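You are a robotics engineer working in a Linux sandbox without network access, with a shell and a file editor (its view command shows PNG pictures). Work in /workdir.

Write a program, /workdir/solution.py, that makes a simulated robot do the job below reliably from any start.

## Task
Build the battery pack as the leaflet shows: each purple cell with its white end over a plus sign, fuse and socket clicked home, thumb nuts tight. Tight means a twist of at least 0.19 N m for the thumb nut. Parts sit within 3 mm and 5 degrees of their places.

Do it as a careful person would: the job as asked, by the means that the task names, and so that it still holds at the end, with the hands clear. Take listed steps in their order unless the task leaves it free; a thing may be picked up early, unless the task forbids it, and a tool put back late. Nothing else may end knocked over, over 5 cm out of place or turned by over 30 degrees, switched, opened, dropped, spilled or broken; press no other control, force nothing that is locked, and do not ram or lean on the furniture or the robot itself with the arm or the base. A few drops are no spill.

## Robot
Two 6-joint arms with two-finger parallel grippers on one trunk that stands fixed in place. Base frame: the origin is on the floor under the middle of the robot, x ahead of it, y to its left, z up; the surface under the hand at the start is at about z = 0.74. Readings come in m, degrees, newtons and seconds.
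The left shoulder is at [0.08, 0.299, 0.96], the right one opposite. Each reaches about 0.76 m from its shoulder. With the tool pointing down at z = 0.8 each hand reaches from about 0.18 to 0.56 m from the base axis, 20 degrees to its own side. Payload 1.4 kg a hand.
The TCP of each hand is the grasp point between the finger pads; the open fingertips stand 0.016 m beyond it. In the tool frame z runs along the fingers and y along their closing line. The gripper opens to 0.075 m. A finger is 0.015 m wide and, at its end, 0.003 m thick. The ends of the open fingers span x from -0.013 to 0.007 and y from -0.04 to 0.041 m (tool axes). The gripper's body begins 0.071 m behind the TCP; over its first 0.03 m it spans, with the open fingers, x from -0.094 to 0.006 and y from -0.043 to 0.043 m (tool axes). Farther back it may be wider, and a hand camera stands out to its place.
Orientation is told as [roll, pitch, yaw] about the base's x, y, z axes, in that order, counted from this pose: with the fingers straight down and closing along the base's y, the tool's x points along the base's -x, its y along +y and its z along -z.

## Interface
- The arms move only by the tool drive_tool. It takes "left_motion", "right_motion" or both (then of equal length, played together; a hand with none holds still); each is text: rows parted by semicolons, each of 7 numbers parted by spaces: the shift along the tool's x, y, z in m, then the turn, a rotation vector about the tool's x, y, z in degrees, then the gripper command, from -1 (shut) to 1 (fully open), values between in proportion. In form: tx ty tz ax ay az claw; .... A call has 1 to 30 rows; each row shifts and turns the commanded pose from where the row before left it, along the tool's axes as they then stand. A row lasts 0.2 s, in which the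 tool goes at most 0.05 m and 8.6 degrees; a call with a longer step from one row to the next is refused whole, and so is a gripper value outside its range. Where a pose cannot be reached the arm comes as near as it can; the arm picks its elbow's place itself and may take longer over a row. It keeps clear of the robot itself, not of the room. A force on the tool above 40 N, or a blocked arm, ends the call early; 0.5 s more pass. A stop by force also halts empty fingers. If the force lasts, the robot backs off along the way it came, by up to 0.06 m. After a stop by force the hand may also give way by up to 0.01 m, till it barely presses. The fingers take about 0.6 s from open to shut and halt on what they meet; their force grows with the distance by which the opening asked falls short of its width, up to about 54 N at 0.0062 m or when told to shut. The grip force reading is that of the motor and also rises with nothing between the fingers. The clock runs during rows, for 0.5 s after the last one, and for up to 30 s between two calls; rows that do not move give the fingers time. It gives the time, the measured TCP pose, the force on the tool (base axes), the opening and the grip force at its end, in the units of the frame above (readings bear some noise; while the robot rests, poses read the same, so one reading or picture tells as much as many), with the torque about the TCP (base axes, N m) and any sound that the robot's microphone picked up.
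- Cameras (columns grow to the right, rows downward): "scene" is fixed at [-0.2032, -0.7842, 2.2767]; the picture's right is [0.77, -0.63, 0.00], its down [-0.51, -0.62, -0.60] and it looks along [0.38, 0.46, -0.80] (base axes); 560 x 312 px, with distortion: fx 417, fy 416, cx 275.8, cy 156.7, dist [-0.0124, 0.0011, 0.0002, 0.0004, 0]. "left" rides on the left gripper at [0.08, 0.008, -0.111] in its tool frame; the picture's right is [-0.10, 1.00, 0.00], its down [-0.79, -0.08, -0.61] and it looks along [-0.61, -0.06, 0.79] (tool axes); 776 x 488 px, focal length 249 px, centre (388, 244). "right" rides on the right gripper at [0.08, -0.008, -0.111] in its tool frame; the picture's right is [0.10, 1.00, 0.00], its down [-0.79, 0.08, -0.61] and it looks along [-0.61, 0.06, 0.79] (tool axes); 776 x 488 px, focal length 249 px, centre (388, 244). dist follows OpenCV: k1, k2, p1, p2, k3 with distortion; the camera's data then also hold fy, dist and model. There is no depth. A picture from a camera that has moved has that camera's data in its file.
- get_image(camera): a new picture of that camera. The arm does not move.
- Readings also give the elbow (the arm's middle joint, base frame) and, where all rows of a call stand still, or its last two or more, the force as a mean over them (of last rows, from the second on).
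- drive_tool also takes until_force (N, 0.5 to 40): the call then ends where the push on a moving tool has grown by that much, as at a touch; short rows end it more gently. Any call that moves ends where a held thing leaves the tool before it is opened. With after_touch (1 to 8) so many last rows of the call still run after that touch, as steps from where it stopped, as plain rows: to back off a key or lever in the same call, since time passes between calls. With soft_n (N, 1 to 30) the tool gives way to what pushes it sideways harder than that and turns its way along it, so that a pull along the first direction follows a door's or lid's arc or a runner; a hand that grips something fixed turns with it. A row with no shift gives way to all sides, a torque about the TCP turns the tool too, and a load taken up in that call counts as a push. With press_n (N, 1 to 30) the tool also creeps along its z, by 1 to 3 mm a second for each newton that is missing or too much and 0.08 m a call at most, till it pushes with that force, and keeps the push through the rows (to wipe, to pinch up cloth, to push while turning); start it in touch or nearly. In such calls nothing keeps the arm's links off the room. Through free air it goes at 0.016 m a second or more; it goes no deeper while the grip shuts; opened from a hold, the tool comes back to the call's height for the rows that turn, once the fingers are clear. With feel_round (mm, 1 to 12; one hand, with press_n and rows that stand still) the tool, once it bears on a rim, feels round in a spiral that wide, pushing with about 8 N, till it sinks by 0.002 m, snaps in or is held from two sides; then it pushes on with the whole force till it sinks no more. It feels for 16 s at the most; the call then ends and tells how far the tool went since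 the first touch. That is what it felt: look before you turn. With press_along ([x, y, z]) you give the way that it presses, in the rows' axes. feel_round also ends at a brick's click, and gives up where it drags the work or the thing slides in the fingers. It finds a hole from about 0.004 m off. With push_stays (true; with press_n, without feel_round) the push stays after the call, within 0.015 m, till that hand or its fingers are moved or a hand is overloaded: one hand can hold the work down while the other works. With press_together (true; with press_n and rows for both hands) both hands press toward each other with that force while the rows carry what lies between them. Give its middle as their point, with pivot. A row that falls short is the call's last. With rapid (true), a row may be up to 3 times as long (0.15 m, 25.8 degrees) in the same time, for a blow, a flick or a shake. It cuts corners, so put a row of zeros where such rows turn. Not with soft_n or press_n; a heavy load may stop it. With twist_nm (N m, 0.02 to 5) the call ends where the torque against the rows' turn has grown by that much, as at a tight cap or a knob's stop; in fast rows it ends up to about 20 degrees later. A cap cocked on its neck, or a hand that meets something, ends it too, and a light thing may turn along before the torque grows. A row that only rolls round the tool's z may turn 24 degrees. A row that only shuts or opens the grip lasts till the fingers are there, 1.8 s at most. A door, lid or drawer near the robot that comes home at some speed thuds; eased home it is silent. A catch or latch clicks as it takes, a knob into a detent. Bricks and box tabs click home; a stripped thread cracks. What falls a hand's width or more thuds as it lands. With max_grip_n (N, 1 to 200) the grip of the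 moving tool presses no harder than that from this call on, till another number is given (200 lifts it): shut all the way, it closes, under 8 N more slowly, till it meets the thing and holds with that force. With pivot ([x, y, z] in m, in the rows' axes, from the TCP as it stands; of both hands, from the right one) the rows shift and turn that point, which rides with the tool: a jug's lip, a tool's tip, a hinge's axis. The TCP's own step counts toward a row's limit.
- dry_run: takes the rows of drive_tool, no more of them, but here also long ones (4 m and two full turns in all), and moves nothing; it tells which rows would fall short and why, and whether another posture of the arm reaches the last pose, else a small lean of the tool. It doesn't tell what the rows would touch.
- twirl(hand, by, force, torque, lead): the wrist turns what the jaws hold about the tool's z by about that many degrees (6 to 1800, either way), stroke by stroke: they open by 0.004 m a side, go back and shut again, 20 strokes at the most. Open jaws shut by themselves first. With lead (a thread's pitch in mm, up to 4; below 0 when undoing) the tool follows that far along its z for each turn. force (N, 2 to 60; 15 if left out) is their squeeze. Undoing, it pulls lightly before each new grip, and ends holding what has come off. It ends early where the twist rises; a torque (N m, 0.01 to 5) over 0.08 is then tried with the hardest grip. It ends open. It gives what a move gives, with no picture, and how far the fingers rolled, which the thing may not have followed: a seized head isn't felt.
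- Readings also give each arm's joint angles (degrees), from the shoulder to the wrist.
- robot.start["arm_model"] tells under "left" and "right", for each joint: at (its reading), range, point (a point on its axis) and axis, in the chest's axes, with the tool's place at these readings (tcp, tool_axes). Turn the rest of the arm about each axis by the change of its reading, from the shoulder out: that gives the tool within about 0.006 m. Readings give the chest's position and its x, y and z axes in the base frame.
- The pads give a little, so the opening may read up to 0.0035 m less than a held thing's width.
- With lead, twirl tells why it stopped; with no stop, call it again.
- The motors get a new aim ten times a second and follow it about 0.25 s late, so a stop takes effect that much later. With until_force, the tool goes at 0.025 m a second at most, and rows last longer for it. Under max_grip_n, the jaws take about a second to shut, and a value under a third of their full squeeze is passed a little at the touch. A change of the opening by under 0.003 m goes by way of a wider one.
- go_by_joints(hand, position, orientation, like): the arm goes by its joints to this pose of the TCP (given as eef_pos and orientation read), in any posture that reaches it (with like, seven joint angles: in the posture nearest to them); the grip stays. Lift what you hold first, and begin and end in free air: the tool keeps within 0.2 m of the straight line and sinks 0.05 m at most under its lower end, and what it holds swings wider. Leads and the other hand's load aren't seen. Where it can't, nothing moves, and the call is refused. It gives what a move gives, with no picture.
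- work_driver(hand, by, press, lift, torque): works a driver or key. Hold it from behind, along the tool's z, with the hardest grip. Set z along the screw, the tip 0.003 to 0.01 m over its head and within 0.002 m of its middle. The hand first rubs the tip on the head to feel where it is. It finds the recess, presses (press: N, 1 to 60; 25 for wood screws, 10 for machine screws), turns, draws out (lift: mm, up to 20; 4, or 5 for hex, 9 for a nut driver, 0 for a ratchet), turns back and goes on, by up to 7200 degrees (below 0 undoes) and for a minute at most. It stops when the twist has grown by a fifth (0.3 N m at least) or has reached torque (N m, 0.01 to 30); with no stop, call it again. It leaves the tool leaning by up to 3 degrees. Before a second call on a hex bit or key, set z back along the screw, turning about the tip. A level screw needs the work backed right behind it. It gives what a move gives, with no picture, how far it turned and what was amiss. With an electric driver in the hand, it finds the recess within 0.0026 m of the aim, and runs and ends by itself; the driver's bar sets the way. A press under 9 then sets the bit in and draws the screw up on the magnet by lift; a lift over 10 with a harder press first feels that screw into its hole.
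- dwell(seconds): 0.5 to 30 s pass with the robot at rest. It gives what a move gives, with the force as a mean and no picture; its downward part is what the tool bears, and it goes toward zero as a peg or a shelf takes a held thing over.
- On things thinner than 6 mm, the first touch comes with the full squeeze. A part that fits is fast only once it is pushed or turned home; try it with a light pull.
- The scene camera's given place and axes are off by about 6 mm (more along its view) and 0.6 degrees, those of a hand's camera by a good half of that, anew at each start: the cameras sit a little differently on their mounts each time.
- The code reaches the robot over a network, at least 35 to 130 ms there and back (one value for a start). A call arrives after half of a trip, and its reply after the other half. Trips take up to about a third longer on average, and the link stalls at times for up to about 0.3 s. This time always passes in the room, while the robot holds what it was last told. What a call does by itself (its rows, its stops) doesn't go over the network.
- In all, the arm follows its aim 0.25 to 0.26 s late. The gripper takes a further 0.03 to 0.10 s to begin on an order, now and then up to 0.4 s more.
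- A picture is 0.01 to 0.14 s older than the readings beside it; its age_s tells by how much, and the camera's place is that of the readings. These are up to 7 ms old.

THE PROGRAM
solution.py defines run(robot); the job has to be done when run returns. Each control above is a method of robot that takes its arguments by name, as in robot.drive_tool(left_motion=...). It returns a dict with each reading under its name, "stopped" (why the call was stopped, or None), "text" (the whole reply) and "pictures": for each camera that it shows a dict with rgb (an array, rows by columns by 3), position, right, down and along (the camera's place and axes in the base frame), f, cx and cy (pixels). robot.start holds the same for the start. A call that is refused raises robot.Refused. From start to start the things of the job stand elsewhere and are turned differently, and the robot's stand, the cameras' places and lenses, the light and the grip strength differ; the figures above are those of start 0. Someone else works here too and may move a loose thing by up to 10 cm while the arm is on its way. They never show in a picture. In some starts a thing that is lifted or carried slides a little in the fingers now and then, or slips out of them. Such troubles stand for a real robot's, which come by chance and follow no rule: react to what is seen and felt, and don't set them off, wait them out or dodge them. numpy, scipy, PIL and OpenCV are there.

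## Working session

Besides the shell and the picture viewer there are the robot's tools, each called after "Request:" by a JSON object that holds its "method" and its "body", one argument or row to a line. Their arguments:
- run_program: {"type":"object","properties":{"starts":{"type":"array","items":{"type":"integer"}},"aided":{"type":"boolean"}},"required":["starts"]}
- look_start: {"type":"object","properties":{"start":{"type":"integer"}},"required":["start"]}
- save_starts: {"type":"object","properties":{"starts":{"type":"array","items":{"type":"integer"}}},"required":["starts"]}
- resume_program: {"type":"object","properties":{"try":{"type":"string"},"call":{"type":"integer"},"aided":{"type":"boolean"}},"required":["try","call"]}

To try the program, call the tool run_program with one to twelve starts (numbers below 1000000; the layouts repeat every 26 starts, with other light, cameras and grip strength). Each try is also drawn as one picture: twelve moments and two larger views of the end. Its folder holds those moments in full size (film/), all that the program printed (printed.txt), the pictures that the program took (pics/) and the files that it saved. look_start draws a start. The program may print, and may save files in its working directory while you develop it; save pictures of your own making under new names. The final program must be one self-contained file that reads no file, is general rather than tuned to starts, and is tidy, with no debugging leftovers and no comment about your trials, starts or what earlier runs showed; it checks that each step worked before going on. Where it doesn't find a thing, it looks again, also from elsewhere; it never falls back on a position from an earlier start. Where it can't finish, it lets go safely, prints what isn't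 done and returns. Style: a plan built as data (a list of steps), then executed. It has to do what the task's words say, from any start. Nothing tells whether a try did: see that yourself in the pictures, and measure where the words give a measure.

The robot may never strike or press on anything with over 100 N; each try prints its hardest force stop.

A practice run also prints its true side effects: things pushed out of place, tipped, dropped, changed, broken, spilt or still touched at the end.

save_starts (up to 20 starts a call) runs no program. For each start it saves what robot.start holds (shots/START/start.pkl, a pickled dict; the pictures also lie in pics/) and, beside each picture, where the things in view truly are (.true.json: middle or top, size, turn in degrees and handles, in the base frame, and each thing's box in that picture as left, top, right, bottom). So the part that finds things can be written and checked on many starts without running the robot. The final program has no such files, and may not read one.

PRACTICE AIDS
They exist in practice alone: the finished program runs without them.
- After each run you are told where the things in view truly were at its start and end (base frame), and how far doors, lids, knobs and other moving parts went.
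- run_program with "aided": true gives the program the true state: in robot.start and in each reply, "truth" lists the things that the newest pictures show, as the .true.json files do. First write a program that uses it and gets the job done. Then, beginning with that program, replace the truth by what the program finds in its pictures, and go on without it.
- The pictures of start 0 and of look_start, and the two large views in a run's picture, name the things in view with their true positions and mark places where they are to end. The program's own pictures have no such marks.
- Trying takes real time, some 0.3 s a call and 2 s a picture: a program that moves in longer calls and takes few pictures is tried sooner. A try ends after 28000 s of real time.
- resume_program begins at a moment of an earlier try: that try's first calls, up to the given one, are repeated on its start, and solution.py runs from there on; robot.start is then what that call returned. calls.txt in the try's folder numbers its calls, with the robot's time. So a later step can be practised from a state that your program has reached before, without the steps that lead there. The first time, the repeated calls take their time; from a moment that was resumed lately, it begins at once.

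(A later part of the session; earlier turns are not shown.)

```bash
cd /workdir/dev; cat src/g_scene.py src/h_find.py src/i_survey.py
```

```text
from f_calib import *  # dev

# ---------------------------------------------------------------- the scene and ways through it

# The hands keep ahead of the robot's stand, which has this front and top, and of its trunk.
STAND_X, STAND_Z, TRUNK_X = 168.0, 133.0, 100.0
WHOLE_BENCH = (130, -750), (800, 520)


class Trouble(Exception):
    """A step went wrong."""


class Thing:
    """A thing on the bench. Its score tells how well it has been seen there."""

    def __init__(self, kind, at, score=0.0):
        self.kind, self.pose, self.score = kind, at, score

    @property
    def place(self):
        return self.pose[:3, 3]

    def bounds(self):
        middle = apply(self.pose, self.kind.body.bounds.mean(0))
        half = np.abs(self.pose[:3, :3]) @ self.kind.size / 2
        return middle - half, middle + half

    def distance(self, points):
        return self.kind.body.distance(apply(inv(self.pose), points))


class Scene:
    """What stands on the bench: things of known shape, and a map of the heights of all else."""

    def __init__(self):
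        self.things, self.area, self.corner, self.heights, self.bare = [], None, None, None, None

    def chart(self, views, least_height):
        """Maps the bench's edges, the tall things that stand around, and how far it is bare round each spot."""
        def square(cells):
            return np.ones((cells, cells), np.uint8)

        overhead = Overhead(views, *WHOLE_BENCH, 5.0)
        heights = np.full((len(overhead.x), len(overhead.y)), 300, np.float32)
        for level, view in itertools.product((160, 120, 90, 60, 30, 0), views):
            bench = (overhead.layer(view, level) == BENCH).astype(np.uint8)
            heights[cv2.morphologyEx(bench, cv2.MORPH_OPEN, square(5)) > 0] = level
        heights[overhead.share((BLACK, PURPLE), 0) > 0.6] = 0
        bare = (overhead.share((BENCH,), 0) > 0.6).astype(np.uint8)
        wide = cv2.morphologyEx(bare, cv2.MORPH_OPEN, square(4))
        front, left = np.flatnonzero(wide.sum(1) > 15)[0], np.flatnonzero(wide.sum(0) > 8)[-1]
        heights[:front + 8], heights[:, left - 6:] = 0, 0
        for thing in self.things:
            cells = np.column_stack(overhead.cells(apply(thing.pose, thing.kind.body.corners))[::-1])
            cv2.fillConvexPoly(heights, cv2.convexHull(cells.astype(np.int32)), 0)
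        heights = cv2.morphologyEx(heights * (heights > 60), cv2.MORPH_OPEN, square(11))
        self.heights = np.maximum(cv2.morphologyEx(heights, cv2.MORPH_CLOSE, square(13)), least_height)
        self.bare = overhead.step * cv2.distanceTransform(np.pad(bare[1:-1, 1:-1], 1), cv2.DIST_L2, 3)
        self.area, self.corner = Overhead([], *WHOLE_BENCH, overhead.step), (overhead.x[front], overhead.y[left])

    def around(self, place, reach, skip=()):
        """The shapes and poses of the things near a place."""
        return [(thing.kind.shape, thing.pose) for thing in self.things
                if thing not in skip and thing.kind not in (MAT, TRAY)
                and np.linalg.norm(np.clip(place, *thing.bounds()) - place) < reach]

    def on_bench(self, place):
        return place[0] > self.corner[0] and place[1] < self.corner[1]

    def ground(self, place):
        """The height of the bench, or of the mat or tray on it."""
        return max([0.0] + [thing.kind.body.solids[0].corners[:, 2].max() for thing in self.things
                            if thing.kind in (MAT, TRAY) and thing.distance([[*place[:2], thing.place[2] + 2]])[0] < 0])

    def clearance(self, frames, points, skip=(), enough=15.0):
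        """For each frame: the room that points riding on it have, beyond what they need."""
        frames = np.reshape(frames, (-1, 4, 4))
        world = (points[:, :3] @ frames[:, :3, :3].transpose(0, 2, 1) + frames[:, None, :3, 3]).astype(np.float32)
        ahead, high = world[..., 0], world[..., 2]
        room = np.minimum(high, np.maximum(ahead - STAND_X, np.minimum(high - STAND_Z, ahead - TRUNK_X)))
        if self.area:
            room = np.minimum(room, high - self.heights[self.area.cells(world)])
        room = (room - points[:, 3]).min(1, initial=enough)
        frame, point = np.nonzero((high < 75 + enough) & (room > -3)[:, None])
        world = world[frame, point]
        for thing in self.things:
            if thing not in skip:
                low, high = thing.bounds()
                near = np.flatnonzero(((world > low - enough - 8) & (world < high + enough + 8)).all(1))
                for batch in np.array_split(near, len(near) // 4000 + 1) if len(near) else ():
                    distance = thing.distance(world[batch])
                    np.minimum.at(room, frame[batch], distance - points[point[batch], 3])
        return room

    def raised(self, arm, joints, height):
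        """Joints with the tool at least at that height; it is drawn in where the arm is too short."""
        tool = arm.tool_at(joints)
        rise = max(height - tool[2, 3], 0)
        inward = unit((arm.model.foot - tool[:3, 3]) * [1, 1, 0])
        options = arm.joints_for(np.array([shift(*rise * (Z + k * inward)) @ tool for k in (0, 0.15, 0.3, 0.6)]))
        return arm.model.clip(options[np.argmax(np.minimum(arm.model.slack(options), 1))])

    def way(self, arm, goal, points, skip=(), last_drop=0.0):
        """The lowest joint waypoints to the goal that keep the points clear of everything."""
        start = arm.aim - arm.lag
        above = self.raised(arm, goal, arm.tool_at(goal)[2, 3] + last_drop)
        best = None
        for height in (0, 50, 70, 90, 115, 145, 180, 220):
            corners = [self.raised(arm, start, height), self.raised(arm, above, height)]
            count = int(np.abs(corners[1] - corners[0]).max() / 1.5) + 2
            room = self.clearance(arm.tool_at(np.linspace(*corners, count)), points, skip).min()
            if best is None or room > best[0]:
                best = room, corners
            if room >= 12:
                break
        room, corners = best
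        if room < 0:
            raise Trouble("there is no free way for the %s arm" % arm.side)
        rising = [self.raised(arm, start, z) for z in np.arange(arm.tool_at(start)[2, 3], height, 25)[1:]]
        sinking = [self.raised(arm, goal, z) for z in np.arange(arm.tool_at(goal)[2, 3], height, 25)[1:]]
        return np.array(rising + corners + sinking[::-1] + [goal])

    def viewpoints(self, arm, target, spots):
        """Free joint poses in which the target lies at one of the spots of the tool's frame."""
        bearing = heading(target - arm.model.foot)
        turns = np.array([tool_pose(target, bearing + yaw, forward)
                          for yaw in range(-100, 101, 20) for forward in (-15, 0, 15, 30, 42, 54)])
        tools = np.concatenate([turns @ shift(*-np.array(spot, float)) for spot in spots])
        joints = arm.joints_for(tools)
        good = np.flatnonzero(arm.model.slack(joints) > 5)
        good = good[self.clearance(tools[good], hand_points(FULL_GAP)) >= 14]
        return joints[good], tools[good] @ arm.mount
from g_scene import *  # dev

# ---------------------------------------------------------------- finding things


def quality(fit):
    return np.sqrt(fit.share * fit.agreement) * min(1.0, fit.count / 40)


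def best_views(views, place, count):
    """Views that show a place from near by, and from different sides."""
    views = [view for view in views if view.tints_at(place) != UNSEEN]
    ways = np.array([view.camera[:3, 3] - place for view in views]).reshape(-1, 3)
    cost = np.log(np.linalg.norm(ways, axis=1)) + 1.5 * np.maximum(0.75 - unit(ways)[:, 2], 0)
    chosen = []
    while len(chosen) < min(count, len(views)):
        chosen.append(cost.argmin())
        cost += 0.5 * np.exp(-np.sum((unit(ways) - unit(ways[chosen[-1]])) ** 2, 1) / 0.2)
        cost[chosen[-1]] = np.inf
    return [views[i] for i in chosen]


def tipped_by(kind, at, rest):
    """The turn, as a rotation vector, that would bring the thing to lie in that way."""
    ups = (at @ kind.twins)[:, :3, :3] @ rest[2, :3]
    up = ups[ups[:, 2].argmax()]
    return unit(np.cross(up, Z) + 1e-9 * X) * np.arccos(np.clip(up[2], -1, 1))


def squared_up(kind, at):
    """The pose with a round thing's free turn taken out, and made level if it nearly is."""
    if kind.spin is not None:
        options = at @ turn(kind.spin, np.arange(0, 360, 0.5))
        at = options[(20 * options[:, 2, 2] + options[:, 0, 0] + 20 * options[:, 2, 0] * (kind is NUT)).argmax()]
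    tip = min((tipped_by(kind, at, rest) for rest in kind.rests), key=np.linalg.norm)
    return nudged(at, np.r_[0, 0, 0, tip]) if np.linalg.norm(tip) * kind.size.max() < 2.2 else at


def locate(scene, thing, views, mm=8.0, degrees=8.0, doubt=True, rise=4.0, lean=None):
    """The best fit of a thing near its pose. In doubt, it may also be tipped, or turned so that it looks alike.

    The fit's score also asks that the thing rests on something, and favours its usual way of lying."""
    kind = thing.kind
    others = scene.around(thing.place, 40 + kind.size.max() / 2, [thing])
    lean = lean or (degrees if kind.holds else 0.3)
    prior = stiffness(np.array([mm, mm, rise if kind.holds else 1.5]), np.array([lean, lean, degrees]))

    def attempt(at):
        fit = Fit(views, kind.shape, at, prior, others, (4.5, 3, 1.5), 160 if len(views) > 2 else 300, 1.6 * mm)
        skin = apply(fit.pose, kind.skin[:, :3])
        gap = min([skin[:, 2].min()] + [other.distance(skin).min() for other in scene.things if other is not thing])
        fit.score = quality(fit) / (1 + (max(gap - 3, -4 - skin[:, 2].min(), 0) / 8) ** 2)
        fit.score *= 1 if np.linalg.norm(tipped_by(kind, fit.pose, kind.rests[0])) < 1 else 0.9
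        return fit

    best = attempt(thing.pose)
    if doubt and best.score > 0.15:
        fits = [best] + [attempt(best.pose @ other) for other in kind.likenesses[1:]]
        note("    alike", kind.name, np.round([fit.score for fit in fits], 2).tolist())  # dev
        best = max(fits, key=lambda fit: fit.score)
        if 0.3 < best.score < 0.6 and kind.size.max() < 100:
            tipped = [attempt(nudged(best.pose, np.r_[0, 0, 2, 0.3 * axis])) for axis in (X, -X, Y, -Y)]
            best = max([best] + tipped, key=lambda fit: fit.score)
    best.pose = squared_up(kind, best.pose)
    return best


def clash(thing, others):
    """Whether one of the others, of the same colour, is where the thing would be."""
    kind = thing.kind
    core = apply(thing.pose, np.outer((0, -0.3, 0.3), kind.size * (kind.size == kind.size.max())) + 2 * Z)
    return any(other.kind.tint == kind.tint and bool(other.kind.holds) == bool(kind.holds)
               and other.distance(core).min() < 0.5 for other in others)


def guesses(scene, overhead, kind, count):
    """Things of a kind as the overhead maps suggest them, the likeliest first."""
    small, rated = kind.size.max() < 100, []
    for k, rest in enumerate(kind.rests):
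        yaws = np.arange(0, 360, 8 if small else 3)
        for match, at in overhead.search(kind.pattern(rest), yaws, count + (15 if small else 80), 16):
            if match > 0.3 and scene.on_bench(at[:3, 3]):
                mistakable = kind.tint in (BLACK, DARK) and any(
                    thing.kind in (MAT, TRAY, CASE) and thing.distance(at[None, :3, 3] + 3 * Z)[0] < 6
                    for thing in scene.things)
                rated.append((match - 0.25 * (k > 0) - 0.3 * mistakable, shift(z=scene.ground(at[:3, 3])) @ at @ rest))
    return [Thing(kind, at) for _, at in sorted(rated, key=lambda entry: -entry[0])]


def find(scene, overhead, wanted):
    """Looks in the overhead maps for things that the scene lacks; `wanted` tells how many there are of each kind.

    Gives the things that it has found, which it adds to the scene."""
    def lacking(kind, more=()):
        return wanted[kind] - sum(thing.kind is kind for thing in (*scene.things, *more))

    scored, sure, found = [], [], []
    for kind in filter(lacking, wanted):
        tries = 2 * lacking(kind) + 5
        for thing in guesses(scene, overhead, kind, wanted[kind]):
            views = best_views(overhead.views, thing.place, 5)
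            if tries and lacking(kind, sure) and views and not clash(thing, scene.things + sure):
                fit = locate(scene, thing, views)
                thing.pose, thing.score, tries = fit.pose, fit.score, tries - 1
                scored.append(thing)
                note("  ", kind.name, fit.share, fit.agreement, fit.score, fit.count, fit.pose[:3, 3].round())  # dev
                if fit.score > (0.7 if kind.size.max() < 100 else 0.55) and not clash(thing, sure):
                    sure.append(thing)
    for thing in sorted(scored, key=lambda thing: -thing.score):
        if thing.score > 0.38 and lacking(thing.kind) and not clash(thing, scene.things):
            found.append(thing)
            scene.things.append(thing)
    return found
from h_find import *  # dev

# ---------------------------------------------------------------- looking round

# Rows of places for the first look round: x, and how far the hand tips forward.
NEAR_ROWS = ((250, -8), (370, 0))
FAR_ROWS = ((470, 15), (520, 30))
WORK_DEPTH = 300.0
TALLEST_PART = 42.0
SWEEP_YS = {"left": (410, 200, 0), "right": (-500, -290, -90)}
INVENTORY = ({MAT: 1, TRAY: 1}, {BAR: 1, LID: 1},
             {RED_PLATE: 1, BLUE_PLATE: 1, CELL: 8, FUSE: 1, NUT: 4, SOCKET: 1, BOARD: 1})
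JOINT_WEIGHTS = np.array([2, 1.5, 1, 1, 1, 0.7])


def spot_housing(views):
    """The view that shows the housing best, and the fit to it."""
    matches = [(*match, view) for view in views for match in
               Overhead([view], (300, -420), (720, 320)).search(HOUSING_PATTERN, np.arange(-20, 21, 2), 1, 0)]
    fits = [(view, fit_housing(view, at, 0.75)) for _, at, view in sorted(matches, key=lambda match: -match[0])[:3]]
    note("   spot", [(round(f.share, 2), f.count, f.pose[:3, 3].round()) for v, f in fits])  # dev
    fits = [(view, fit) for view, fit in fits if fit.share > 0.5 and fit.support > 150]
    return max(fits, key=lambda pair: pair[1].share * pair[1].support, default=None)


class Lookout:
    """Moves the arms about with empty hands, and keeps the scene true to what their cameras show."""

    def __init__(self, robot):
        self.arms = [Arm(robot, side) for side in ("left", "right")]
        self.scene, self.housing, self.working = Scene(), None, None

    def go(self, arm, joints, points=None, skip=(), last_drop=0.0):
        """Takes an arm to a joint pose, once the other arm is out of its way."""
        if self.working not in (None, arm):
            self.park()
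        self.working = arm
        points = hand_points(FULL_GAP) if points is None else points
        if arm.astray:
            arm.get_bearings()
        if not arm.follow(self.scene.way(arm, joints, points, skip, last_drop), 36):
            raise Trouble("the %s arm was stopped on its way: %s" % (arm.side, arm.stopped))

    def park(self):
        arm = self.working
        if arm:
            self.go(arm, arm.joints_for(tool_pose((230, 470 * arm.sign, 230), 40 * arm.sign)))
            self.working = None

    def sweep(self, arm, rows, farthest=np.inf, aside=0.0):
        """Pictures from rows of places high above the bench; each is drawn back till it is in reach."""
        views = []
        for k, y in enumerate(np.add(SWEEP_YS[arm.side], aside)):
            for x, forward in rows[::(-1) ** k]:
                yaw = 0.4 * heading((x, y) - arm.model.foot[:2])
                joints = arm.joints_for(np.array([tool_pose((min(x, farthest) - back, y, 190), yaw, forward)
                                                  for back in range(0, 200, 10)]))
                easy = arm.model.slack(joints) > 6
                if easy.any():
                    arm.opening = (75, 50, 25, 8)[len(views) % 4]
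                    self.go(arm, joints[easy.argmax()])
                    views.append(arm.look())
        arm.opening = FULL_GAP
        return views

    def first_look(self, arm):
        """An arm's first pictures. Gives them, how well its camera's seat is known, and its best sight of the housing."""
        views = self.sweep(arm, NEAR_ROWS)
        arm.balance, information = colour_balance(views), measure_mount(arm, views)
        for view in views:
            arm.situate(view)
        glimpse = Scene()
        glimpse.chart(views, 0)
        for aside in (0, -70 * arm.sign, 70 * arm.sign):
            views += self.sweep(arm, FAR_ROWS, glimpse.corner[0] + WORK_DEPTH, aside)
            sighting = spot_housing(views)
            if sighting:
                return views, information, sighting
        raise Trouble("the housing was not found")

    def circle_housing(self, arm, seen):
        """Pictures of the housing from postures as unlike as can be, to each other and to those seen from."""
        options = np.vstack([self.scene.viewpoints(arm, apply(self.housing.pose, (0, y, 15)),
                                                   [(40, 0, 70), (45, 0, 130), (50, 0, 200)])[0] for y in (-90, 0, 90)])
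        chosen, views = [], []
        for _ in range(9):
            apart = np.linalg.norm((options[:, None] - (seen + chosen)) * JOINT_WEIGHTS, axis=2).min(1)
            chosen.append(options[apart.argmax()])
        while chosen:
            self.go(arm, chosen.pop(np.abs(chosen - arm.joints).sum(1).argmin()))
            views.append(arm.look())
        return views

    def survey(self):
        """Calibrates the arms and finds all things."""
        views, mounts, sightings = zip(*map(self.first_look, self.arms))
        views, first = sum(views, []), sightings[0][1].pose
        calibration = Calibration(self.arms, dict(zip(self.arms, mounts)),
                                  shift(*first[:2, 3], JIG_LIFT) @ turn(Z, heading(first[:3, 0])))
        for view, fit in sightings:
            calibration.add(view, fit)
        calibration.take(views)
        self.housing = Thing(CASE, calibration.housing)
        self.scene.things.append(self.housing)
        self.scene.chart(views, TALLEST_PART)
        self.area = (self.scene.corner[0] - 40, WHOLE_BENCH[0][1]), (self.housing.place[0] + 190, self.scene.corner[1] + 40)
        for arm in self.arms[::-1]:
            views += self.circle_housing(arm, [view.joints for view in views if view.arm is arm])
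        calibration.take(views)
        self.housing.pose = calibration.housing
        log("H", self.housing.place, heading(self.housing.pose[:3, 0]), [(len(calibration.sightings[a]), np.sqrt((calibration.misses(a) ** 2).mean()).round(2), round(a.sharpness, 2)) for a in self.arms])  # dev
        overhead = Overhead(views, *self.area)
        for wanted in INVENTORY * 2:
            find(self.scene, overhead, wanted)
        self.scene.things += [Thing(RACK, thing.pose) for thing in self.scene.things
                              if thing.kind in (RED_PLATE, BLUE_PLATE) and thing.place[2] > 18]
        self.scene.chart(views, 0)
        log("found", len(self.scene.things), " ".join("%s%.2f" % (t.kind.name[:3], t.score) for t in self.scene.things))  # dev
        self.views = views  # dev
```

```bash
cd /workdir/dev; cat src/j_plan.py
```

```text
from i_survey import *  # dev

# ---------------------------------------------------------------- choosing grasps

TAKING_MARGINS = (7.0, 4.5, 2.5)
LEAVING_MARGINS = (4.0, 2.2, 1.3)
REGRASP_COST = 3.5
LIFT = 45.0
PLATES = (BLUE_PLATE, RED_PLATE)
HAND_OUTPOSTS = np.vstack([grid((-5.5, 5.5), 0, TIP), grid(-98, (-45, 45), -54), grid(99, (-20, 20), -100)])
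Grasps = collections.namedtuple("Grasps", "tools widths costs")


class Crowded(Trouble):
    """A thing can't be taken where it lies."""


@functools.lru_cache(maxsize=None)
def grasps_of(kind):
    """The ways to hold a kind of thing: tool poses in its frame, each with the width held and a cost."""
    tilts = np.arange(0, 360, 5 if kind.size.max() < 40 else 7.5)
    corner = 4 * np.minimum(np.abs(np.sin(np.radians(tilts))), np.abs(np.cos(np.radians(tilts))))
    tools, widths, costs = [], [], []
    for (axis, width, depth, points), sign, shallow in itertools.product(kind.holds, (1, -1), (0, 1.7)):
        y, z = sign * axis, np.roll(axis, 1)
        facing = pose(axes=np.array([np.cross(y, z), y, z]).T) @ turn(Y, tilts)
        facing[:, :3, 3] = facing[:, :3, 2] * (depth - shallow - corner - TIP)[:, None]
        hand = hand_points(width + 4)[::3, :3]
        for point in points:
            own = shift(*point) @ facing
            inside = (hand @ own[:, :3, :3].transpose(0, 2, 1) + own[:, None, :3, 3]).reshape(-1, 3)
            own = own[kind.body.distance(inside).reshape(len(own), -1).min(1) > 1]
            off_middle = np.linalg.norm(point) / (0.3 * kind.size.max() + 10)
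            tools.append(own)
            widths += [width] * len(own)
            costs += [0.5 * shallow + off_middle ** 2 + 1.5 * (width > 50)] * len(own)
    return Grasps(np.concatenate(tools), np.array(widths), np.array(costs))


def away(tool):
    """The way up that keeps each finger in its own plane."""
    return unit(Z - tool[:3, 1] * tool[2, 1])


def effort(arm, tools):
    """What it costs to work with the tool there; infinite where the arm can't, or can't lift from there."""
    costs = np.full(tools.shape[:-2], np.inf, np.float32)
    lowest = (tools[..., 2, :3] @ HAND_OUTPOSTS.T).min(-1) + tools[..., 2, 3]
    possible = (tools[..., 2, 2] < -0.45) & (lowest > 0.5)
    tools = tools[possible]
    joints = arm.joints_for(tools)
    room = np.minimum(arm.model.slack(joints), arm.model.slack(arm.joints_for(shift(z=LIFT) @ tools)) + 4)
    tilt = np.degrees(np.arccos(np.minimum(-tools[:, 2, 2], 1)))
    cost = (np.maximum(32 - joints[:, 2], 0) / 11) ** 2 + (np.maximum(14 - room, 0) / 9) ** 2 + (tilt / 45) ** 2
    costs[possible] = np.where(room > 2.5, cost, np.inf)
    return costs


def crowding(room):
    return np.where(room > 0.2, (np.maximum(3 - room, 0) / 1.6) ** 2, np.inf)


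class Station:
    """Poses in which a thing may be taken or left, and the cost of that by arm, pose and grasp.

    Till it has been checked, a cost counts only what is in the way of the fingers' corners.
    The things in `skip` aren't in the way, and all others are `leeway` mm farther off than they seem."""

    def __init__(self, scene, arms, grasps, poses, costs, margins, skip=(), usable=None, leeway=0.0):
        self.scene, self.grasps, self.poses, self.margins = scene, grasps, np.array(poses), margins
        self.skip, self.leeway, self.checked = skip, leeway, {}
        self.costs = np.full((len(arms), len(poses), len(grasps.costs)), np.inf, np.float32)
        for a, arm in enumerate(arms):
            chosen = np.arange(len(grasps.costs)) if usable is None else np.flatnonzero(usable[a])
            for p in np.array_split(np.arange(len(poses)), len(poses) * len(chosen) // 50000 + 1):
                tools = self.poses[p, None] @ grasps.tools[chosen]
                self.costs[a][np.ix_(p, chosen)] = effort(arm, tools) + np.array(costs)[p, None]
        self.crowding = np.zeros(self.costs.shape[1:], np.float32)
        for width in set(grasps.widths) if usable is None else ():
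            p, g = np.nonzero(np.isfinite(self.costs).any(0) & (grasps.widths == width))
            corners = hand_points(width + 2 * margins[-1])[-FINGER_CORNERS:]
            room = scene.clearance(self.poses[p] @ grasps.tools[g], corners, skip, 3)
            self.crowding[p, g] = crowding(room + leeway)
        self.costs += self.crowding
        self.least = self.costs.min(1)

    def tightness(self, tool, width):
        """The cost of the things that crowd the hand at a grasp, and the opening at which it is least."""
        frames = np.array([shift(*height * away(tool)) @ tool for height in (0, 7, 16, 30)])
        widest, best = self.margins[0], (np.inf, width + 2 * self.margins[-1])
        for margin in np.minimum(self.margins, (FULL_GAP - width) / 2):
            room = self.scene.clearance(frames, hand_points(width + 2 * margin), self.skip, 4).min() + self.leeway
            best = min(best, (float(crowding(room)) + (widest - margin) ** 2 / widest / 4, width + 2 * margin))
            if room > 3 or room < -8:
                break
        return best

    def check(self, p, g):
        """Counts in what crowds the hand. Tells whether that was new."""
        if (p, g) in self.checked:
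            return False
        cost, self.checked[p, g] = self.tightness(self.poses[p] @ self.grasps.tools[g], self.grasps.widths[g])
        self.costs[:, p, g] += max(cost - self.crowding[p, g], 0) if cost < np.inf else cost
        self.least[:, g] = self.costs[:, :, g].min(1)
        return True

    def check_best(self, a, g):
        """Checks poses till the best one for that arm and grasp is known. Tells whether anything was new."""
        fresh = False
        while np.isfinite(self.least[a, g]) and self.check(self.costs[a, :, g].argmin(), g):
            fresh = True
        return fresh


def cheapest(costs):
    return np.unravel_index(costs.argmin(), costs.shape)


def best_grasp(*stations):
    """The least cost of a grasp that suits all the stations, with its arm and number."""
    while True:
        costs = sum(station.least for station in stations) + stations[0].grasps.costs
        a, g = cheapest(costs)
        if costs[a, g] == np.inf or not any(station.check_best(a, g) for station in stations):
            return costs[a, g], a, g


class Source(Station):
    """The ways to take a thing. Fingers that close on it askew turn it on the bench, or tip a standing plate."""

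    def __init__(self, scene, arms, thing):
        kind, self.thing = thing.kind, thing
        sunk = max(scene.ground(thing.place) - apply(thing.pose, kind.body.corners)[:, 2].min(), 0)
        thing.pose = shift(z=min(sunk, 3)) @ thing.pose
        hemmed_in = any(other.kind in (CASE, TRAY) and other.distance([thing.place * [1, 1, 0] + 3 * Z])[0] < 2
                        for other in scene.things)
        if kind in PLATES and thing.pose[2, 2] > 0.9:
            angles = np.arange(-28, 29, 7)
            skewed = thing.pose @ shift(z=12) @ turn(Y, angles) @ shift(z=-12)
        else:
            angles = np.zeros(1) if kind is NUT or hemmed_in or kind.size.max() > 100 else np.arange(-24, 25, 12)
            skewed = shift(*thing.place) @ turn(Z, angles) @ shift(*-thing.place) @ thing.pose
        spins = np.array([UPRIGHT]) if kind.spin is None else kind.twins
        self.skews = np.repeat(angles, len(spins))
        super().__init__(scene, arms, grasps_of(kind), (skewed[:, None] @ spins).reshape(-1, 4, 4),
                         (self.skews / 10) ** 2 + np.abs(self.skews) / 10, TAKING_MARGINS, [thing])

    def check(self, p, g):
        self.skip = () if self.skews[p] else [self.thing]
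        return super().check(p, g)


class Move:
    """An arm takes a thing and leaves it: in its seat or, if that can't be done with one grasp, at a spare place."""

    def __init__(self, arms, source, a, g, spare=None):
        p = source.costs[a, :, g].argmin()
        self.arm, self.thing, self.spare = arms[a], source.thing, spare
        self.grasp, self.width, self.opening = source.grasps.tools[g], source.grasps.widths[g], source.checked[p, g]
        self.turned, self.askew = inv(self.thing.pose) @ source.poses[p], source.skews[p] != 0
        log("  move", self.thing.kind.name, self.thing.place.round(), self.arm.side, "w", self.width, "open", self.opening, "skew", source.skews[p], "cost", source.least[a, g], "joints", self.arm.joints_for(source.poses[p] @ self.grasp).round(), "direct" if spare is None else spare[:3, 3].round())  # dev


def spare_places(scene, thing, near, count=700):
    """Poses on bare bench, clear of all things, in which the thing can lie; and their costs."""
    kind, random = thing.kind, np.random.default_rng(len(scene.things) + int(thing.place[0]))
    cells = np.argwhere(scene.bare > 16) * scene.area.step + scene.area.low
    cells = cells[(cells[:, 0] < 600) & (np.linalg.norm(cells - near[:2], axis=1) < 450)]
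    rests = random.choice(len(kind.rests), 6 * count, p=unit(np.r_[3.0, np.ones(len(kind.rests) - 1)]) ** 2)
    poses = turn(Z, random.uniform(0, 360, len(rests))) @ np.array(kind.rests)[rests]
    poses[:, :2, 3] += cells[random.integers(len(cells), size=len(rests))]
    corners = np.c_[grid(*kind.body.bounds.T), np.zeros(8)]
    skin = np.vstack([corners, kind.skin[::len(kind.skin) // 25 + 1]])
    world = skin[:, :3] @ poses[:, :3, :3].transpose(0, 2, 1) + poses[:, None, :3, 3]
    good = np.flatnonzero(scene.bare[scene.area.cells(world)].min(1) > 8)
    for other in scene.things:
        if other is not thing:
            good = good[other.distance(world[good].reshape(-1, 3)).reshape(len(good), -1).min(1) > 16]
    good = good[:count]
    return poses[good], 2.5 * (rests[good] > 0) + np.linalg.norm(poses[good, :2, 3] - near[:2], axis=1) / 500


def plan_move(scene, arms, things, seat=None):
    """The next move that takes one of the things toward the seat; without a seat, one out of the way."""
    kind, grasps = things[0].kind, grasps_of(things[0].kind)
    sources, direct, last = [], (np.inf,), 0.0
    if seat:
        target = Station(scene, arms, grasps, *seat.options(), LEAVING_MARGINS, things)
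        last = best_grasp(target)[0]
        if last == np.inf:
            raise Trouble("no hand can leave the %s in its place" % kind.name)
    for thing in things:
        sources.append(Source(scene, arms, thing))
        if seat:
            direct = min(direct, (*best_grasp(sources[-1], target), sources[-1]), key=lambda option: option[0])
        if direct[0] < last + 1.5:
            break
    first, source = min(((best_grasp(source)[0], source) for source in sources), key=lambda option: option[0])
    log("  plan first", first, "last", last, "direct", direct[0])  # dev
    if first == np.inf:
        raise Crowded("no hand can take the %s" % kind.name)
    if direct[0] > first + last + REGRASP_COST:
        thing = source.thing
        usable = source.least + grasps.costs < first + 6
        if seat:
            usable |= target.least + grasps.costs < last + 6
        poses, costs = spare_places(scene, thing, (thing.place + seat.place) / 2 if seat else thing.place)
        spare = Station(scene, arms, grasps, poses, costs, TAKING_MARGINS, [thing], usable)
        some = np.flatnonzero(usable.any(0))
        tipped = np.linalg.norm(poses[:, 2, :3] - (seat.pose if seat else kind.rests[0])[2, :3], axis=1)
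        while len(poses):
            there = spare.costs[..., some] + (source.least + grasps.costs)[:, None, some]
            onward = spare.costs[..., some] + ((target.least if seat else 0 * usable) + grasps.costs)[:, None, some]
            costs = there.min((0, 2)) + np.minimum(onward.min((0, 2)), 40 + 20 * tipped) + REGRASP_COST
            p = costs.argmin()
            if costs[p] >= direct[0]:
                break
            (a1, g1), (a2, g2) = ((a, some[g]) for a, g in (cheapest(there[:, p]), cheapest(onward[:, p])))
            goes_on = seat and np.isfinite(onward[a2, p].min())
            if not (source.check_best(a1, g1) or spare.check(p, g1)
                    or goes_on and (target.check_best(a2, g2) or spare.check(p, g2))):
                log("  relay", costs[p], "then", arms[a2].side, spare.costs[a2, p, g2])  # dev
                return Move(arms, source, a1, g1, poses[p])
    if direct[0] == np.inf:
        raise Trouble("no grasp takes the %s to its place" % kind.name)
    return Move(arms, direct[3], *direct[1:3])


class Seat:
    """Where a part belongs, and how it gets there.

    entry: the height over the seat from which it can touch the housing. drops: where it may be let go,
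    as (y, z) from the seat. leans: the angles by which its far side may then be up, about the pivot.
    way: the stops on the way in, as (x, y, z, degrees about x) from the seat; some lie a little beyond
    a wall, which then guides the part. snaps: it has to be pushed till it clicks."""

    def __init__(self, name, kind, place, yaw=0.0, entry=15.0, drops=((0, 0),), leans=(0,), pivot=(0, 0, 0),
                 way=(), snaps=False):
        self.name, self.kind, self.local = name, kind, shift(*place) @ turn(Z, yaw)
        self.entry, self.drops, self.leans, self.pivot = entry, drops, leans, np.array(pivot, float)
        self.way, self.snaps = way or ((0, 0, entry + 5, 0),), snaps
        self.housing = None

    @property
    def pose(self):
        return self.housing.pose @ self.local

    @property
    def place(self):
        return self.pose[:3, 3]

    def options(self):
        """The poses in which the part may be let go, and their costs."""
        poses, costs = [], []
        for (aside, drop), lean in itertools.product(self.drops, self.leans):
            leaning = shift(*self.pivot) @ turn(Y, -lean) @ shift(*-self.pivot)
            poses.append(self.housing.pose @ shift(0, aside, drop) @ self.local @ leaning @ self.kind.twins)
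            costs += [abs(aside) / 4 + drop / 5 + (lean / 6) ** 2] * len(self.kind.twins)
        return np.concatenate(poses), costs

    def stops(self, release):
        """The part's poses on its way in, for one pose to let it go in."""
        axes, above = self.housing.pose[:3, :3], release[2, 3] - self.place[2]
        return [nudged(release, np.r_[axes @ (x, y, max(z - above, 0)), axes[:, 0] * np.radians(pitch)])
                for x, y, z, pitch in self.way]


def plate_seat(kind, side, leans, pivot):
    """A plate goes in with one end first, is drawn to the end wall, and then to its side wall."""
    way = ((-4 * side, -5, 45, -3), (-4 * side, -5, 30.5, -3), (-4 * side, 3, 30.5, -3),
           (-4 * side, 2, 16, 0), (2.5 * side, 1.5, 16, 0), (1.5 * side, 1, 0, 0))
    return Seat(kind.name, kind, (36.6 * side, 40.45, 23.6), 0, 27, grid(0, (0, 2, 4, 7)), leans, pivot, way)


CELL_DROPS = np.vstack([grid(0, (2, 4, 6, 8, 10)), grid((-2, 2), (5, 8)), grid((-4, 4), 8.5)])
SEATS = [
    plate_seat(BLUE_PLATE, 1, (0, 3, 6, 9, 12), (-2.6, 0, -16)),
    plate_seat(RED_PLATE, -1, (0, 2.5, 5), (-2.6, 0, 6)),
    *(Seat("cell %d" % (i + 1), CELL, (0, CELL_YS[i], 16.8), 90 - 90 * PLUS_SIDES[i], 32, CELL_DROPS)
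      for i in (0, 7, 1, 6, 2, 5, 3, 4)),
    Seat("bar", BAR, (0, 42.2, 33.4), 0, 15, grid(0, (0, 2, 4)), (0, 3, 6, 9), (0, 0, -6.9)),
    Seat("fuse", FUSE, (-22.2, -74.6, 24), 0, 12, grid(0, (0, 2, 4, 6)), (0, 3, 6), (0, 0, -10), snaps=True),
    Seat("socket", SOCKET, (-30.8, -103.75, 23.5), 0, 22, grid(0, (0, 3, 6)), (0, 3), snaps=True),
    Seat("board", BOARD, (18, -94.45, 29.5), 0, 12, grid(0, (0, 2))),
    Seat("lid", LID, (0, 0, 47.9), 0, 16, grid(0, (0, 2)), (0, 3, 6, 9), (-27, 0, -6.5)),
    *(Seat("nut %d" % (i + 1), NUT, (*stud, 52.4), 0, 13, grid(0, 11)) for i, stud in enumerate(STUDS[[0, 3, 1, 2]]))]
```

```bash
cd /workdir/dev; cat src/k_handle.py; cat x2.py
```

```text
from j_plan import *  # dev

# ---------------------------------------------------------------- taking and leaving things

CLOSE_SPOTS = ((60, 0, 10), (50, 0, 50), (30, 0, 100), (0, 0, 170))
HOVER = 30.0
RUN_UP = 16.0
GUARD_N = 22.0
PINCH_N = 14.0


def spread(a, b, points):
    """How far the points get apart at most, in two poses: along the bench, and in height."""
    apart = apply(a, points) - apply(b, points)
    return np.hypot(apart[:, 0], apart[:, 1]).max(), np.abs(apart[:, 2]).max()


def same_way_round(kind, at, like):
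    """The pose, with a round thing turned about its axis to be most like the other pose."""
    if kind.spin is None:
        return at
    options = at @ turn(kind.spin, np.arange(0, 360, 0.5))
    return options[(options * like)[:, :3, :3].sum((1, 2)).argmax()]


class Load:
    """A thing in a hand. `grasp` is the tool's pose in the thing's frame."""

    def __init__(self, arm, thing, grasp, width):
        self.arm, self.thing, self.grasp, self.width = arm, thing, grasp, width
        self.known = stiffness(np.array([2, 2, 0.7]), 1.5, arm.tool[:3, :3].T)

    @property
    def pose(self):
        return self.arm.tool @ inv(self.grasp)

    @property
    def corners(self):
        """The corners of the thing's bounding box, in the tool's frame."""
        return apply(inv(self.grasp), grid(*self.thing.kind.body.bounds.T))

    @property
    def points(self):
        skin = apply(inv(self.grasp), self.thing.kind.skin[:, :3])
        return np.vstack([np.c_[skin, np.zeros(len(skin))], hand_points(self.width)])

    def check(self):
        if not self.width - 6 < self.arm.gap < self.width + 2.5 or self.arm.gap < 0.8:
            raise Trouble("the %s is not in the fingers" % self.thing.kind.name)

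    def measure(self, view, others):
        """Updates the grasp from a picture. The thing can slide and turn only between the pads.

        One picture tells little of depth, so a slip is believed only if it fits much better."""
        tool, shape = view.camera @ inv(self.arm.mount), self.thing.kind.shape
        tip, axes = shift(z=TIP - 4), np.kron(np.eye(2), tool[:3, :3])
        pads = stiffness(np.array([6, 0.3, 4]), np.array([0.7, 8, 0.7]))

        def attempt(known, degrees=0, slide=0):
            at = tool @ tip @ turn(Y, degrees) @ inv(tip) @ inv(self.grasp)
            prior = moved_to(axes @ (pads + known) @ axes.T, (tool @ tip)[:3, 3], at[:3, 3])
            fit = Fit([view], shape, at, prior, others, (6, 3.5, 2, 1.5), 400, slide)
            fit.score = quality(fit)
            return fit

        best, slipped = attempt(self.known), [attempt(0)]
        if best.score < 0.75 * self.arm.sharpness:
            slipped += [attempt(0, degrees, 12) for degrees in (0, -12, 12, -28, 28)]
        slipped = max(slipped, key=lambda fit: fit.score)
        log("    held", best.score, slipped.score, best.count, *[difference(inv(tool) @ f.pose, inv(self.grasp)) * [1, 1, 1, 57, 57, 57] for f in (best, slipped)], "gap", self.arm.gap)  # dev
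        best = slipped if slipped.score > best.score + 0.09 else best
        if best.score > 0.3:
            self.grasp, self.known = inv(best.pose) @ tool, stiffness(0.35, 0.5)
        return best


class Handler(Lookout):
    def __init__(self, robot):
        super().__init__(robot)
        self.load = None

    # ------------------------------------------------------------ looking closely

    def close_views(self, place, count):
        """Pictures of a place from near by and from different sides, by the arm that is best placed."""
        offers = []
        for arm in self.arms:
            joints, cameras = self.scene.viewpoints(arm, place, CLOSE_SPOTS)
            if len(joints):
                ways = cameras[:, :3, 3] - place
                costs = np.log(np.linalg.norm(ways, axis=1)) + 2.5 * np.maximum(0.72 - unit(ways)[:, 2], 0)
                offers.append((np.sort(costs)[:25].mean() - 0.02 * np.log(len(costs)) - 0.05 * (arm is self.working),
                               arm, joints, unit(ways), costs))
        if not offers:
            raise Trouble("there is no view of the place")
        _, arm, joints, ways, costs = min(offers, key=lambda offer: offer[0])
        views, arm.opening = [], FULL_GAP
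        for _ in range(count):
            i = (costs + np.abs(joints - arm.joints).max(1) / 500).argmin()
            costs = costs + 0.8 * np.exp(-np.sum((ways - ways[i]) ** 2, 1) / 0.35)
            self.go(arm, joints[i])
            views.append(arm.look())
        return views

    def inspect(self, thing):
        """Looks closely at how a thing lies. Tells whether it is there."""
        long = thing.kind.size.max() > 100
        views = self.close_views(thing.place + 60 * long * Z, 3)
        fit = locate(self.scene, thing, views)
        log("  inspect", thing.kind.name, thing.score, "->", fit.score, difference(fit.pose, thing.pose) * [1, 1, 1, 57, 57, 57])  # dev
        [show("inspect %.2f" % fit.score, v, thing.place, 20 + 0.5 * thing.kind.size.max(), [(e, at)]) for v, e, at in zip(views, fit.edges, fit.own)]  # dev
        thing.score = fit.score
        if fit.score > 0.4:
            thing.pose = fit.pose
        return fit.score > 0.4

    def sight_housing(self, arm):
        """A picture, and the pose that takes the scene to where this arm, as it now stands, finds it."""
        view = arm.look()
        others = self.scene.around(self.housing.place, 180, [self.housing, self.load and self.load.thing])
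        others += [(self.load.thing.kind.shape, self.load.pose)] if self.load else []
        fits = []
        for x, y in ((0, 0), (4, 0), (-4, 0), (0, 5), (0, -5)):
            guess = shift(x, y) @ arm.error @ self.housing.pose
            prior = moved_to(stiffness(3, 0.8), arm.tool[:3, 3], guess[:3, 3])
            fits.append(Fit([view], HOUSING, guess, prior, others, (7, 4, 2.5, 1.5), 700))
            if fits[-1].share > 0.6 * arm.sharpness:
                break
        view.fit = max(fits, key=lambda fit: fit.share)
        if view.fit.support > 60:
            arm.error = view.fit.pose @ inv(self.housing.pose)
        log("    housing", view.fit.share, view.fit.count, len(fits), "err", difference(arm.error @ arm.tool, arm.tool) * [1, 1, 1, 57, 57, 57])  # dev
        return view

    def surroundings(self, arm, thing, place):
        """The shapes round a place, but for the thing's, where the arm finds them."""
        return [(shape, arm.error @ at) for shape, at in self.scene.around(place, 60 + thing.kind.size.max() / 2, [thing])]

    # ------------------------------------------------------------ moving with care

    def hover(self, arm, tool, points, skip=()):
        """Comes down to a tool pose from wherever the arm is."""
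        joints = arm.model.clip(arm.joints_for(tool))
        self.go(arm, self.scene.raised(arm, joints, tool[2, 3] + RUN_UP), points, skip)
        arm.error = np.eye(4)
        arm.glide(tool)
        arm.learn_lag(1.0)

    @staticmethod
    def settle(arm, tool, points, within, up=Z, tries=2):
        """Comes to a tool pose exactly. The joints stick, so each try comes down anew and mends the last one's miss."""
        for _ in range(tries):
            if not (arm.glide(shift(*RUN_UP * up) @ tool, 12) and arm.glide(tool, until_force=GUARD_N)):
                raise Trouble("the hand met something: %s" % arm.stopped)
            arm.learn_lag(0.7)
            sideways, height = spread(arm.tool, tool, points)
            log("    settle", sideways, height)  # dev
            if sideways < within and height < 2.5 * within:
                break

    def back_off(self, arm, height=HOVER):
        tool = arm.tool_at(arm.aim - arm.lag)
        arm.glide(shift(*height * away(tool)) @ tool)

    # ------------------------------------------------------------ taking

    def take(self, move):
        arm, thing, kind = move.arm, move.thing, move.thing.kind
        tool, arm.opening = thing.pose @ move.turned @ move.grasp, move.opening
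        tips = grid((-5, 5), (-move.opening / 2, move.opening / 2), TIP)
        self.hover(arm, shift(*HOVER * away(tool)) @ tool, hand_points(move.opening))
        view = arm.look()
        fit = locate(self.scene, thing, [view], 5, 4, False, 1.2, 0.4)
        change = difference(fit.pose, thing.pose)
        log("    hover", fit.score, fit.count, change * [1, 1, 1, 57, 57, 57])  # dev
        show("hover %.2f" % fit.score, view, tool[:3, 3] + 12 * tool[:3, 2], 15 + 0.4 * kind.size.max(), [(fit.edges[0], fit.own[0])])  # dev
        if fit.score < 0.42 or np.linalg.norm(change[:3]) > 10:
            thing.score = 0.0
            raise Trouble("the %s is not where it was" % kind.name)
        tool = same_way_round(kind, fit.pose, thing.pose) @ move.turned @ move.grasp
        self.settle(arm, shift(*14 * away(tool)) @ tool, tips, 0.25 * (move.opening - move.width) / 2, away(tool))
        arm.glide(tool, until_force=GUARD_N)
        miss, thing.score = (inv(tool) @ arm.tool)[:3, 3], 0.0
        log("    down", difference(arm.tool, tool) * [1, 1, 1, 57, 57, 57], arm.force)  # dev
        if arm.tool[2, 3] - tool[2, 3] > 4:
            self.back_off(arm)
            raise Trouble("the fingers don't get round the %s" % kind.name)
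        self.load = Load(arm, thing, shift(*move.grasp[:3, [0, 2]] @ miss[[0, 2]]) @ move.grasp, move.width)
        if move.askew and kind in PLATES:
            arm.grip(0, max_grip_n=PINCH_N)
            log("    pinch", arm.gap)  # dev
            arm.glide(shift(z=14) @ tool, 5, until_force=GUARD_N)
            log("    pinch", arm.gap, arm.force)  # dev
        arm.grip(0, max_grip_n=200)
        log("    gap", arm.gap, "of", move.width)  # dev
        self.back_off(arm)
        self.load.check()

    # ------------------------------------------------------------ leaving

    def choose_release(self, poses, costs):
        """The best of the poses to let the load go in, as it is now held; and how far to open there."""
        load = self.load
        held = Grasps(load.grasp[None], np.array([load.width]), np.zeros(1))
        station = Station(self.scene, [load.arm], held, poses, costs, LEAVING_MARGINS, [load.thing], leeway=0.7)
        station.check_best(0, 0)
        if station.least[0, 0] == np.inf:
            raise Trouble("the %s can't be set down as it is held" % load.thing.kind.name)
        p = station.costs[0, :, 0].argmin()
        return station.poses[p], station.checked[p, 0]

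    def let_go(self, opening):
        load, self.load = self.load, None
        load.thing.pose = inv(load.arm.error) @ load.pose
        load.arm.grip(opening)
        self.back_off(load.arm)

    def set_down(self, at):
        """Leaves the load at a spare place."""
        load, arm = self.load, self.load.arm
        self.hover(arm, shift(z=HOVER) @ at @ load.grasp, load.points, [load.thing])
        load.check()
        view = arm.look()
        fit = load.measure(view, self.surroundings(arm, load.thing, at[:3, 3]))
        show("spare %.2f" % fit.score, view, load.pose[:3, 3], 20 + 0.5 * load.thing.kind.size.max(), [(fit.edges[0], fit.pose)])  # dev
        arm.glide(shift(z=0.5) @ at @ load.grasp, 6, until_force=GUARD_N)
        self.let_go(min(load.width + 8, FULL_GAP))
        load.thing.pose = squared_up(load.thing.kind, at)

    def measure_load(self, seat):
        """Looks at the load and the housing together. Gives the load's pose in the scene."""
        load, arm = self.load, self.load.arm
        load.check()
        view = self.sight_housing(arm)
        fit = load.measure(view, self.surroundings(arm, load.thing, seat.place))
        show("load %.2f h%.2f" % (fit.score, view.fit.share), view, apply(arm.tool, (0, 0, 20)), 35 + 0.25 * seat.kind.size.max(), [(fit.edges[0], fit.pose), (view.fit.edges[0], view.fit.pose)])  # dev
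        return inv(arm.error) @ load.pose

    def line_up(self, seat):
        """Brings the load just over its seat. Gives the pose to let it go in, and how far to open there."""
        load, arm = self.load, self.load.arm
        within = 1.0 + seat.kind.size.max() / 400
        release, opening = self.choose_release(*seat.options())
        self.hover(arm, seat.stops(release)[0] @ load.grasp, load.points, [load.thing])
        for attempt in range(4):
            now = self.measure_load(seat)
            poses, costs = seat.options()
            apart = np.linalg.norm(difference(poses, release) * [1, 1, 0, 30, 30, 30], axis=1)
            release, opening = self.choose_release(poses, costs + np.minimum(apart, 1) + apart / 10)
            first = seat.stops(release)[0]
            miss = spread(now, first, grid(*seat.kind.body.bounds.T))
            log("  line-up", miss[0], miss[1], "release", difference(release, seat.pose) * [1, 1, 1, 57, 57, 57], opening)  # dev
            if miss[0] < within * (1 + attempt / 4) and miss[1] < 3 or attempt == 3:
                return release, opening
            self.settle(arm, arm.error @ first @ load.grasp, load.corners, within)

    def wiggle(self, reach, degrees, depth=4.0):
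        """Bears down lightly on what the load has met, and moves it round in widening loops."""
        load, arm = self.load, self.load.arm
        tool, middle = arm.tool_at(arm.aim - arm.lag), load.pose[:3, 3]
        tool[2, 3] = arm.tool[2, 3] - depth
        k = np.arange(56)
        size = np.minimum(1, np.minimum((k + 4) / 40, (55 - k) / 6))
        tools = [shift(*middle + reach * s * np.array([np.cos(a), np.sin(a), 0])) @ turn(Z, degrees * s * np.sin(0.43 * a))
                 @ shift(*-middle) @ tool for s, a in zip(size, k * np.pi / 4)]
        arm.glide(tool)
        arm.send(arm.model.clip(arm.joints_for(np.array(tools))) + arm.lag)
        log("    wiggle", arm.tool[2, 3] - tool[2, 3] - depth, arm.force)  # dev

    def lower(self, at):
        """Lowers the load toward a pose, but stops once it is held up. Gives by how much the hand stays above."""
        arm = self.load.arm
        tool = arm.error @ at @ self.load.grasp
        drop = arm.tool_at(arm.aim - arm.lag)[2, 3] - tool[2, 3]
        for rest in np.linspace(drop, 0, int(max(drop, 0) / 11) + 2)[1:]:
            free = arm.glide(shift(z=rest) @ tool, 5, until_force=GUARD_N)
            log("    down", rest, difference(arm.tool, shift(z=rest) @ tool) * [1, 1, 1, 57, 57, 57], arm.force)  # dev
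            if not free or arm.tool[2, 3] > tool[2, 3] + rest + 4:
                break
        return arm.tool[2, 3] - tool[2, 3]

    def work_in(self, seat, release):
        """Takes the lined-up load down to the pose for letting go. Tells whether it got there."""
        corners = grid(*seat.kind.body.bounds.T)
        for stop in seat.stops(release)[1:-1]:
            if self.lower(stop) > 4:
                break
        last = seat.stops(release)[-1] if len(seat.way) > 1 else release
        for reach in (0, 3.5, 5.5):
            if reach:
                self.wiggle(reach, min(reach * 60 / seat.kind.size.max(), 4))
            if self.lower(last) < 4:
                now = self.measure_load(seat)
                log("  inserted", difference(now, release) * [1, 1, 1, 57, 57, 57])  # dev
                if spread(now, release, corners)[1] < 4:
                    return True
        return False

    def insert(self, seat):
        """Lowers the load into its seat. Gives how far to open there."""
        for attempt in range(3):
            release, opening = self.line_up(seat)
            if self.work_in(seat, release):
                return opening
            self.load.arm.glide(self.load.arm.error @ seat.stops(release)[0] @ self.load.grasp)
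        raise Trouble("the %s does not go in" % seat.name)

    def check_seat(self, arm, seat, thing):
        """Looks how a part lies in its seat. Gives its fit, and its miss in mm and degrees."""
        view = self.sight_housing(arm)
        options = seat.pose @ thing.kind.twins
        home = options[np.linalg.norm(rotvec(options @ inv(thing.pose)), axis=1).argmin()]
        others, fits = self.surroundings(arm, thing, seat.place), []
        for guess in (home, thing.pose):
            fits.append(Fit([view], thing.kind.shape, arm.error @ guess, stiffness(np.array([1, 1, 4]), 4), others,
                            (6, 3.5, 2, 1.5), 400))
        fit = max(fits, key=quality)
        thing.pose, thing.score = inv(arm.error) @ fit.pose, quality(fit)
        miss = difference(thing.pose, home) * [1, 1, 1, 57.3, 57.3, 57.3]
        log("  seat", thing.score, fit.count, miss)  # dev
        show("seat %.2f" % thing.score, view, seat.place, 25 + 0.45 * seat.kind.size.max(), [(fit.edges[0], fit.pose)])  # dev
        return miss
from s2 import *
def tr(robot,name):
    return [(t['centre'],t.get('yaw'),t.get('tilt')) for t in (robot.truth or []) if name in t['name']]
def run(robot):
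    w=begin(robot,Handler);R=w.arms[0].robot
    try:
      for seat in SEATS[11:15]:
        seat.housing=w.housing
        if seat.name in w.done: continue
        checkpoint(w,seat.name)
        th=min([t for t in w.scene.things if t.kind is seat.kind and t not in w.done.values()],key=lambda t:np.linalg.norm(t.place-seat.place))
        for k in range(5):
            try:
                if th.score<.75 or th.kind in(SOCKET,FUSE,BOARD): w.inspect(th)
                m=plan_move(w.scene,w.arms,[th],seat);w.take(m);arm=m.arm
                if m.spare is not None: w.set_down(m.spare);th.score=.8;continue
                checkpoint(w,'held'+seat.name)
                try: op=w.insert(seat)
                except Trouble as e: log('TROUBLE',e);op=m.width+6
                if seat.snaps:
                    T=arm.tool_at(arm.aim-arm.lag);c=arm.clicks
                    for d in range(3,30,3):
                        ok=arm.glide(shift(z=-d)@T,2,until_force=30);log('push',d,difference(arm.tool,T)[:3],arm.force,tr(R,seat.name))
                        if not ok or arm.force[2]>30 or arm.clicks>c: break
                    w.measure_load(seat);arm.glide(shift(z=1)@arm.tool)
                w.let_go(op);w.check_seat(m.arm,seat,th);log('truth',tr(R,seat.name));break
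            except Trouble as e:
                log('TROUBLE',e)
                if w.load: raise
        w.done[seat.name]=th
    except Exception: log(traceback.format_exc());print(traceback.format_exc()[-300:])
    checkpoint(w,'end')
```

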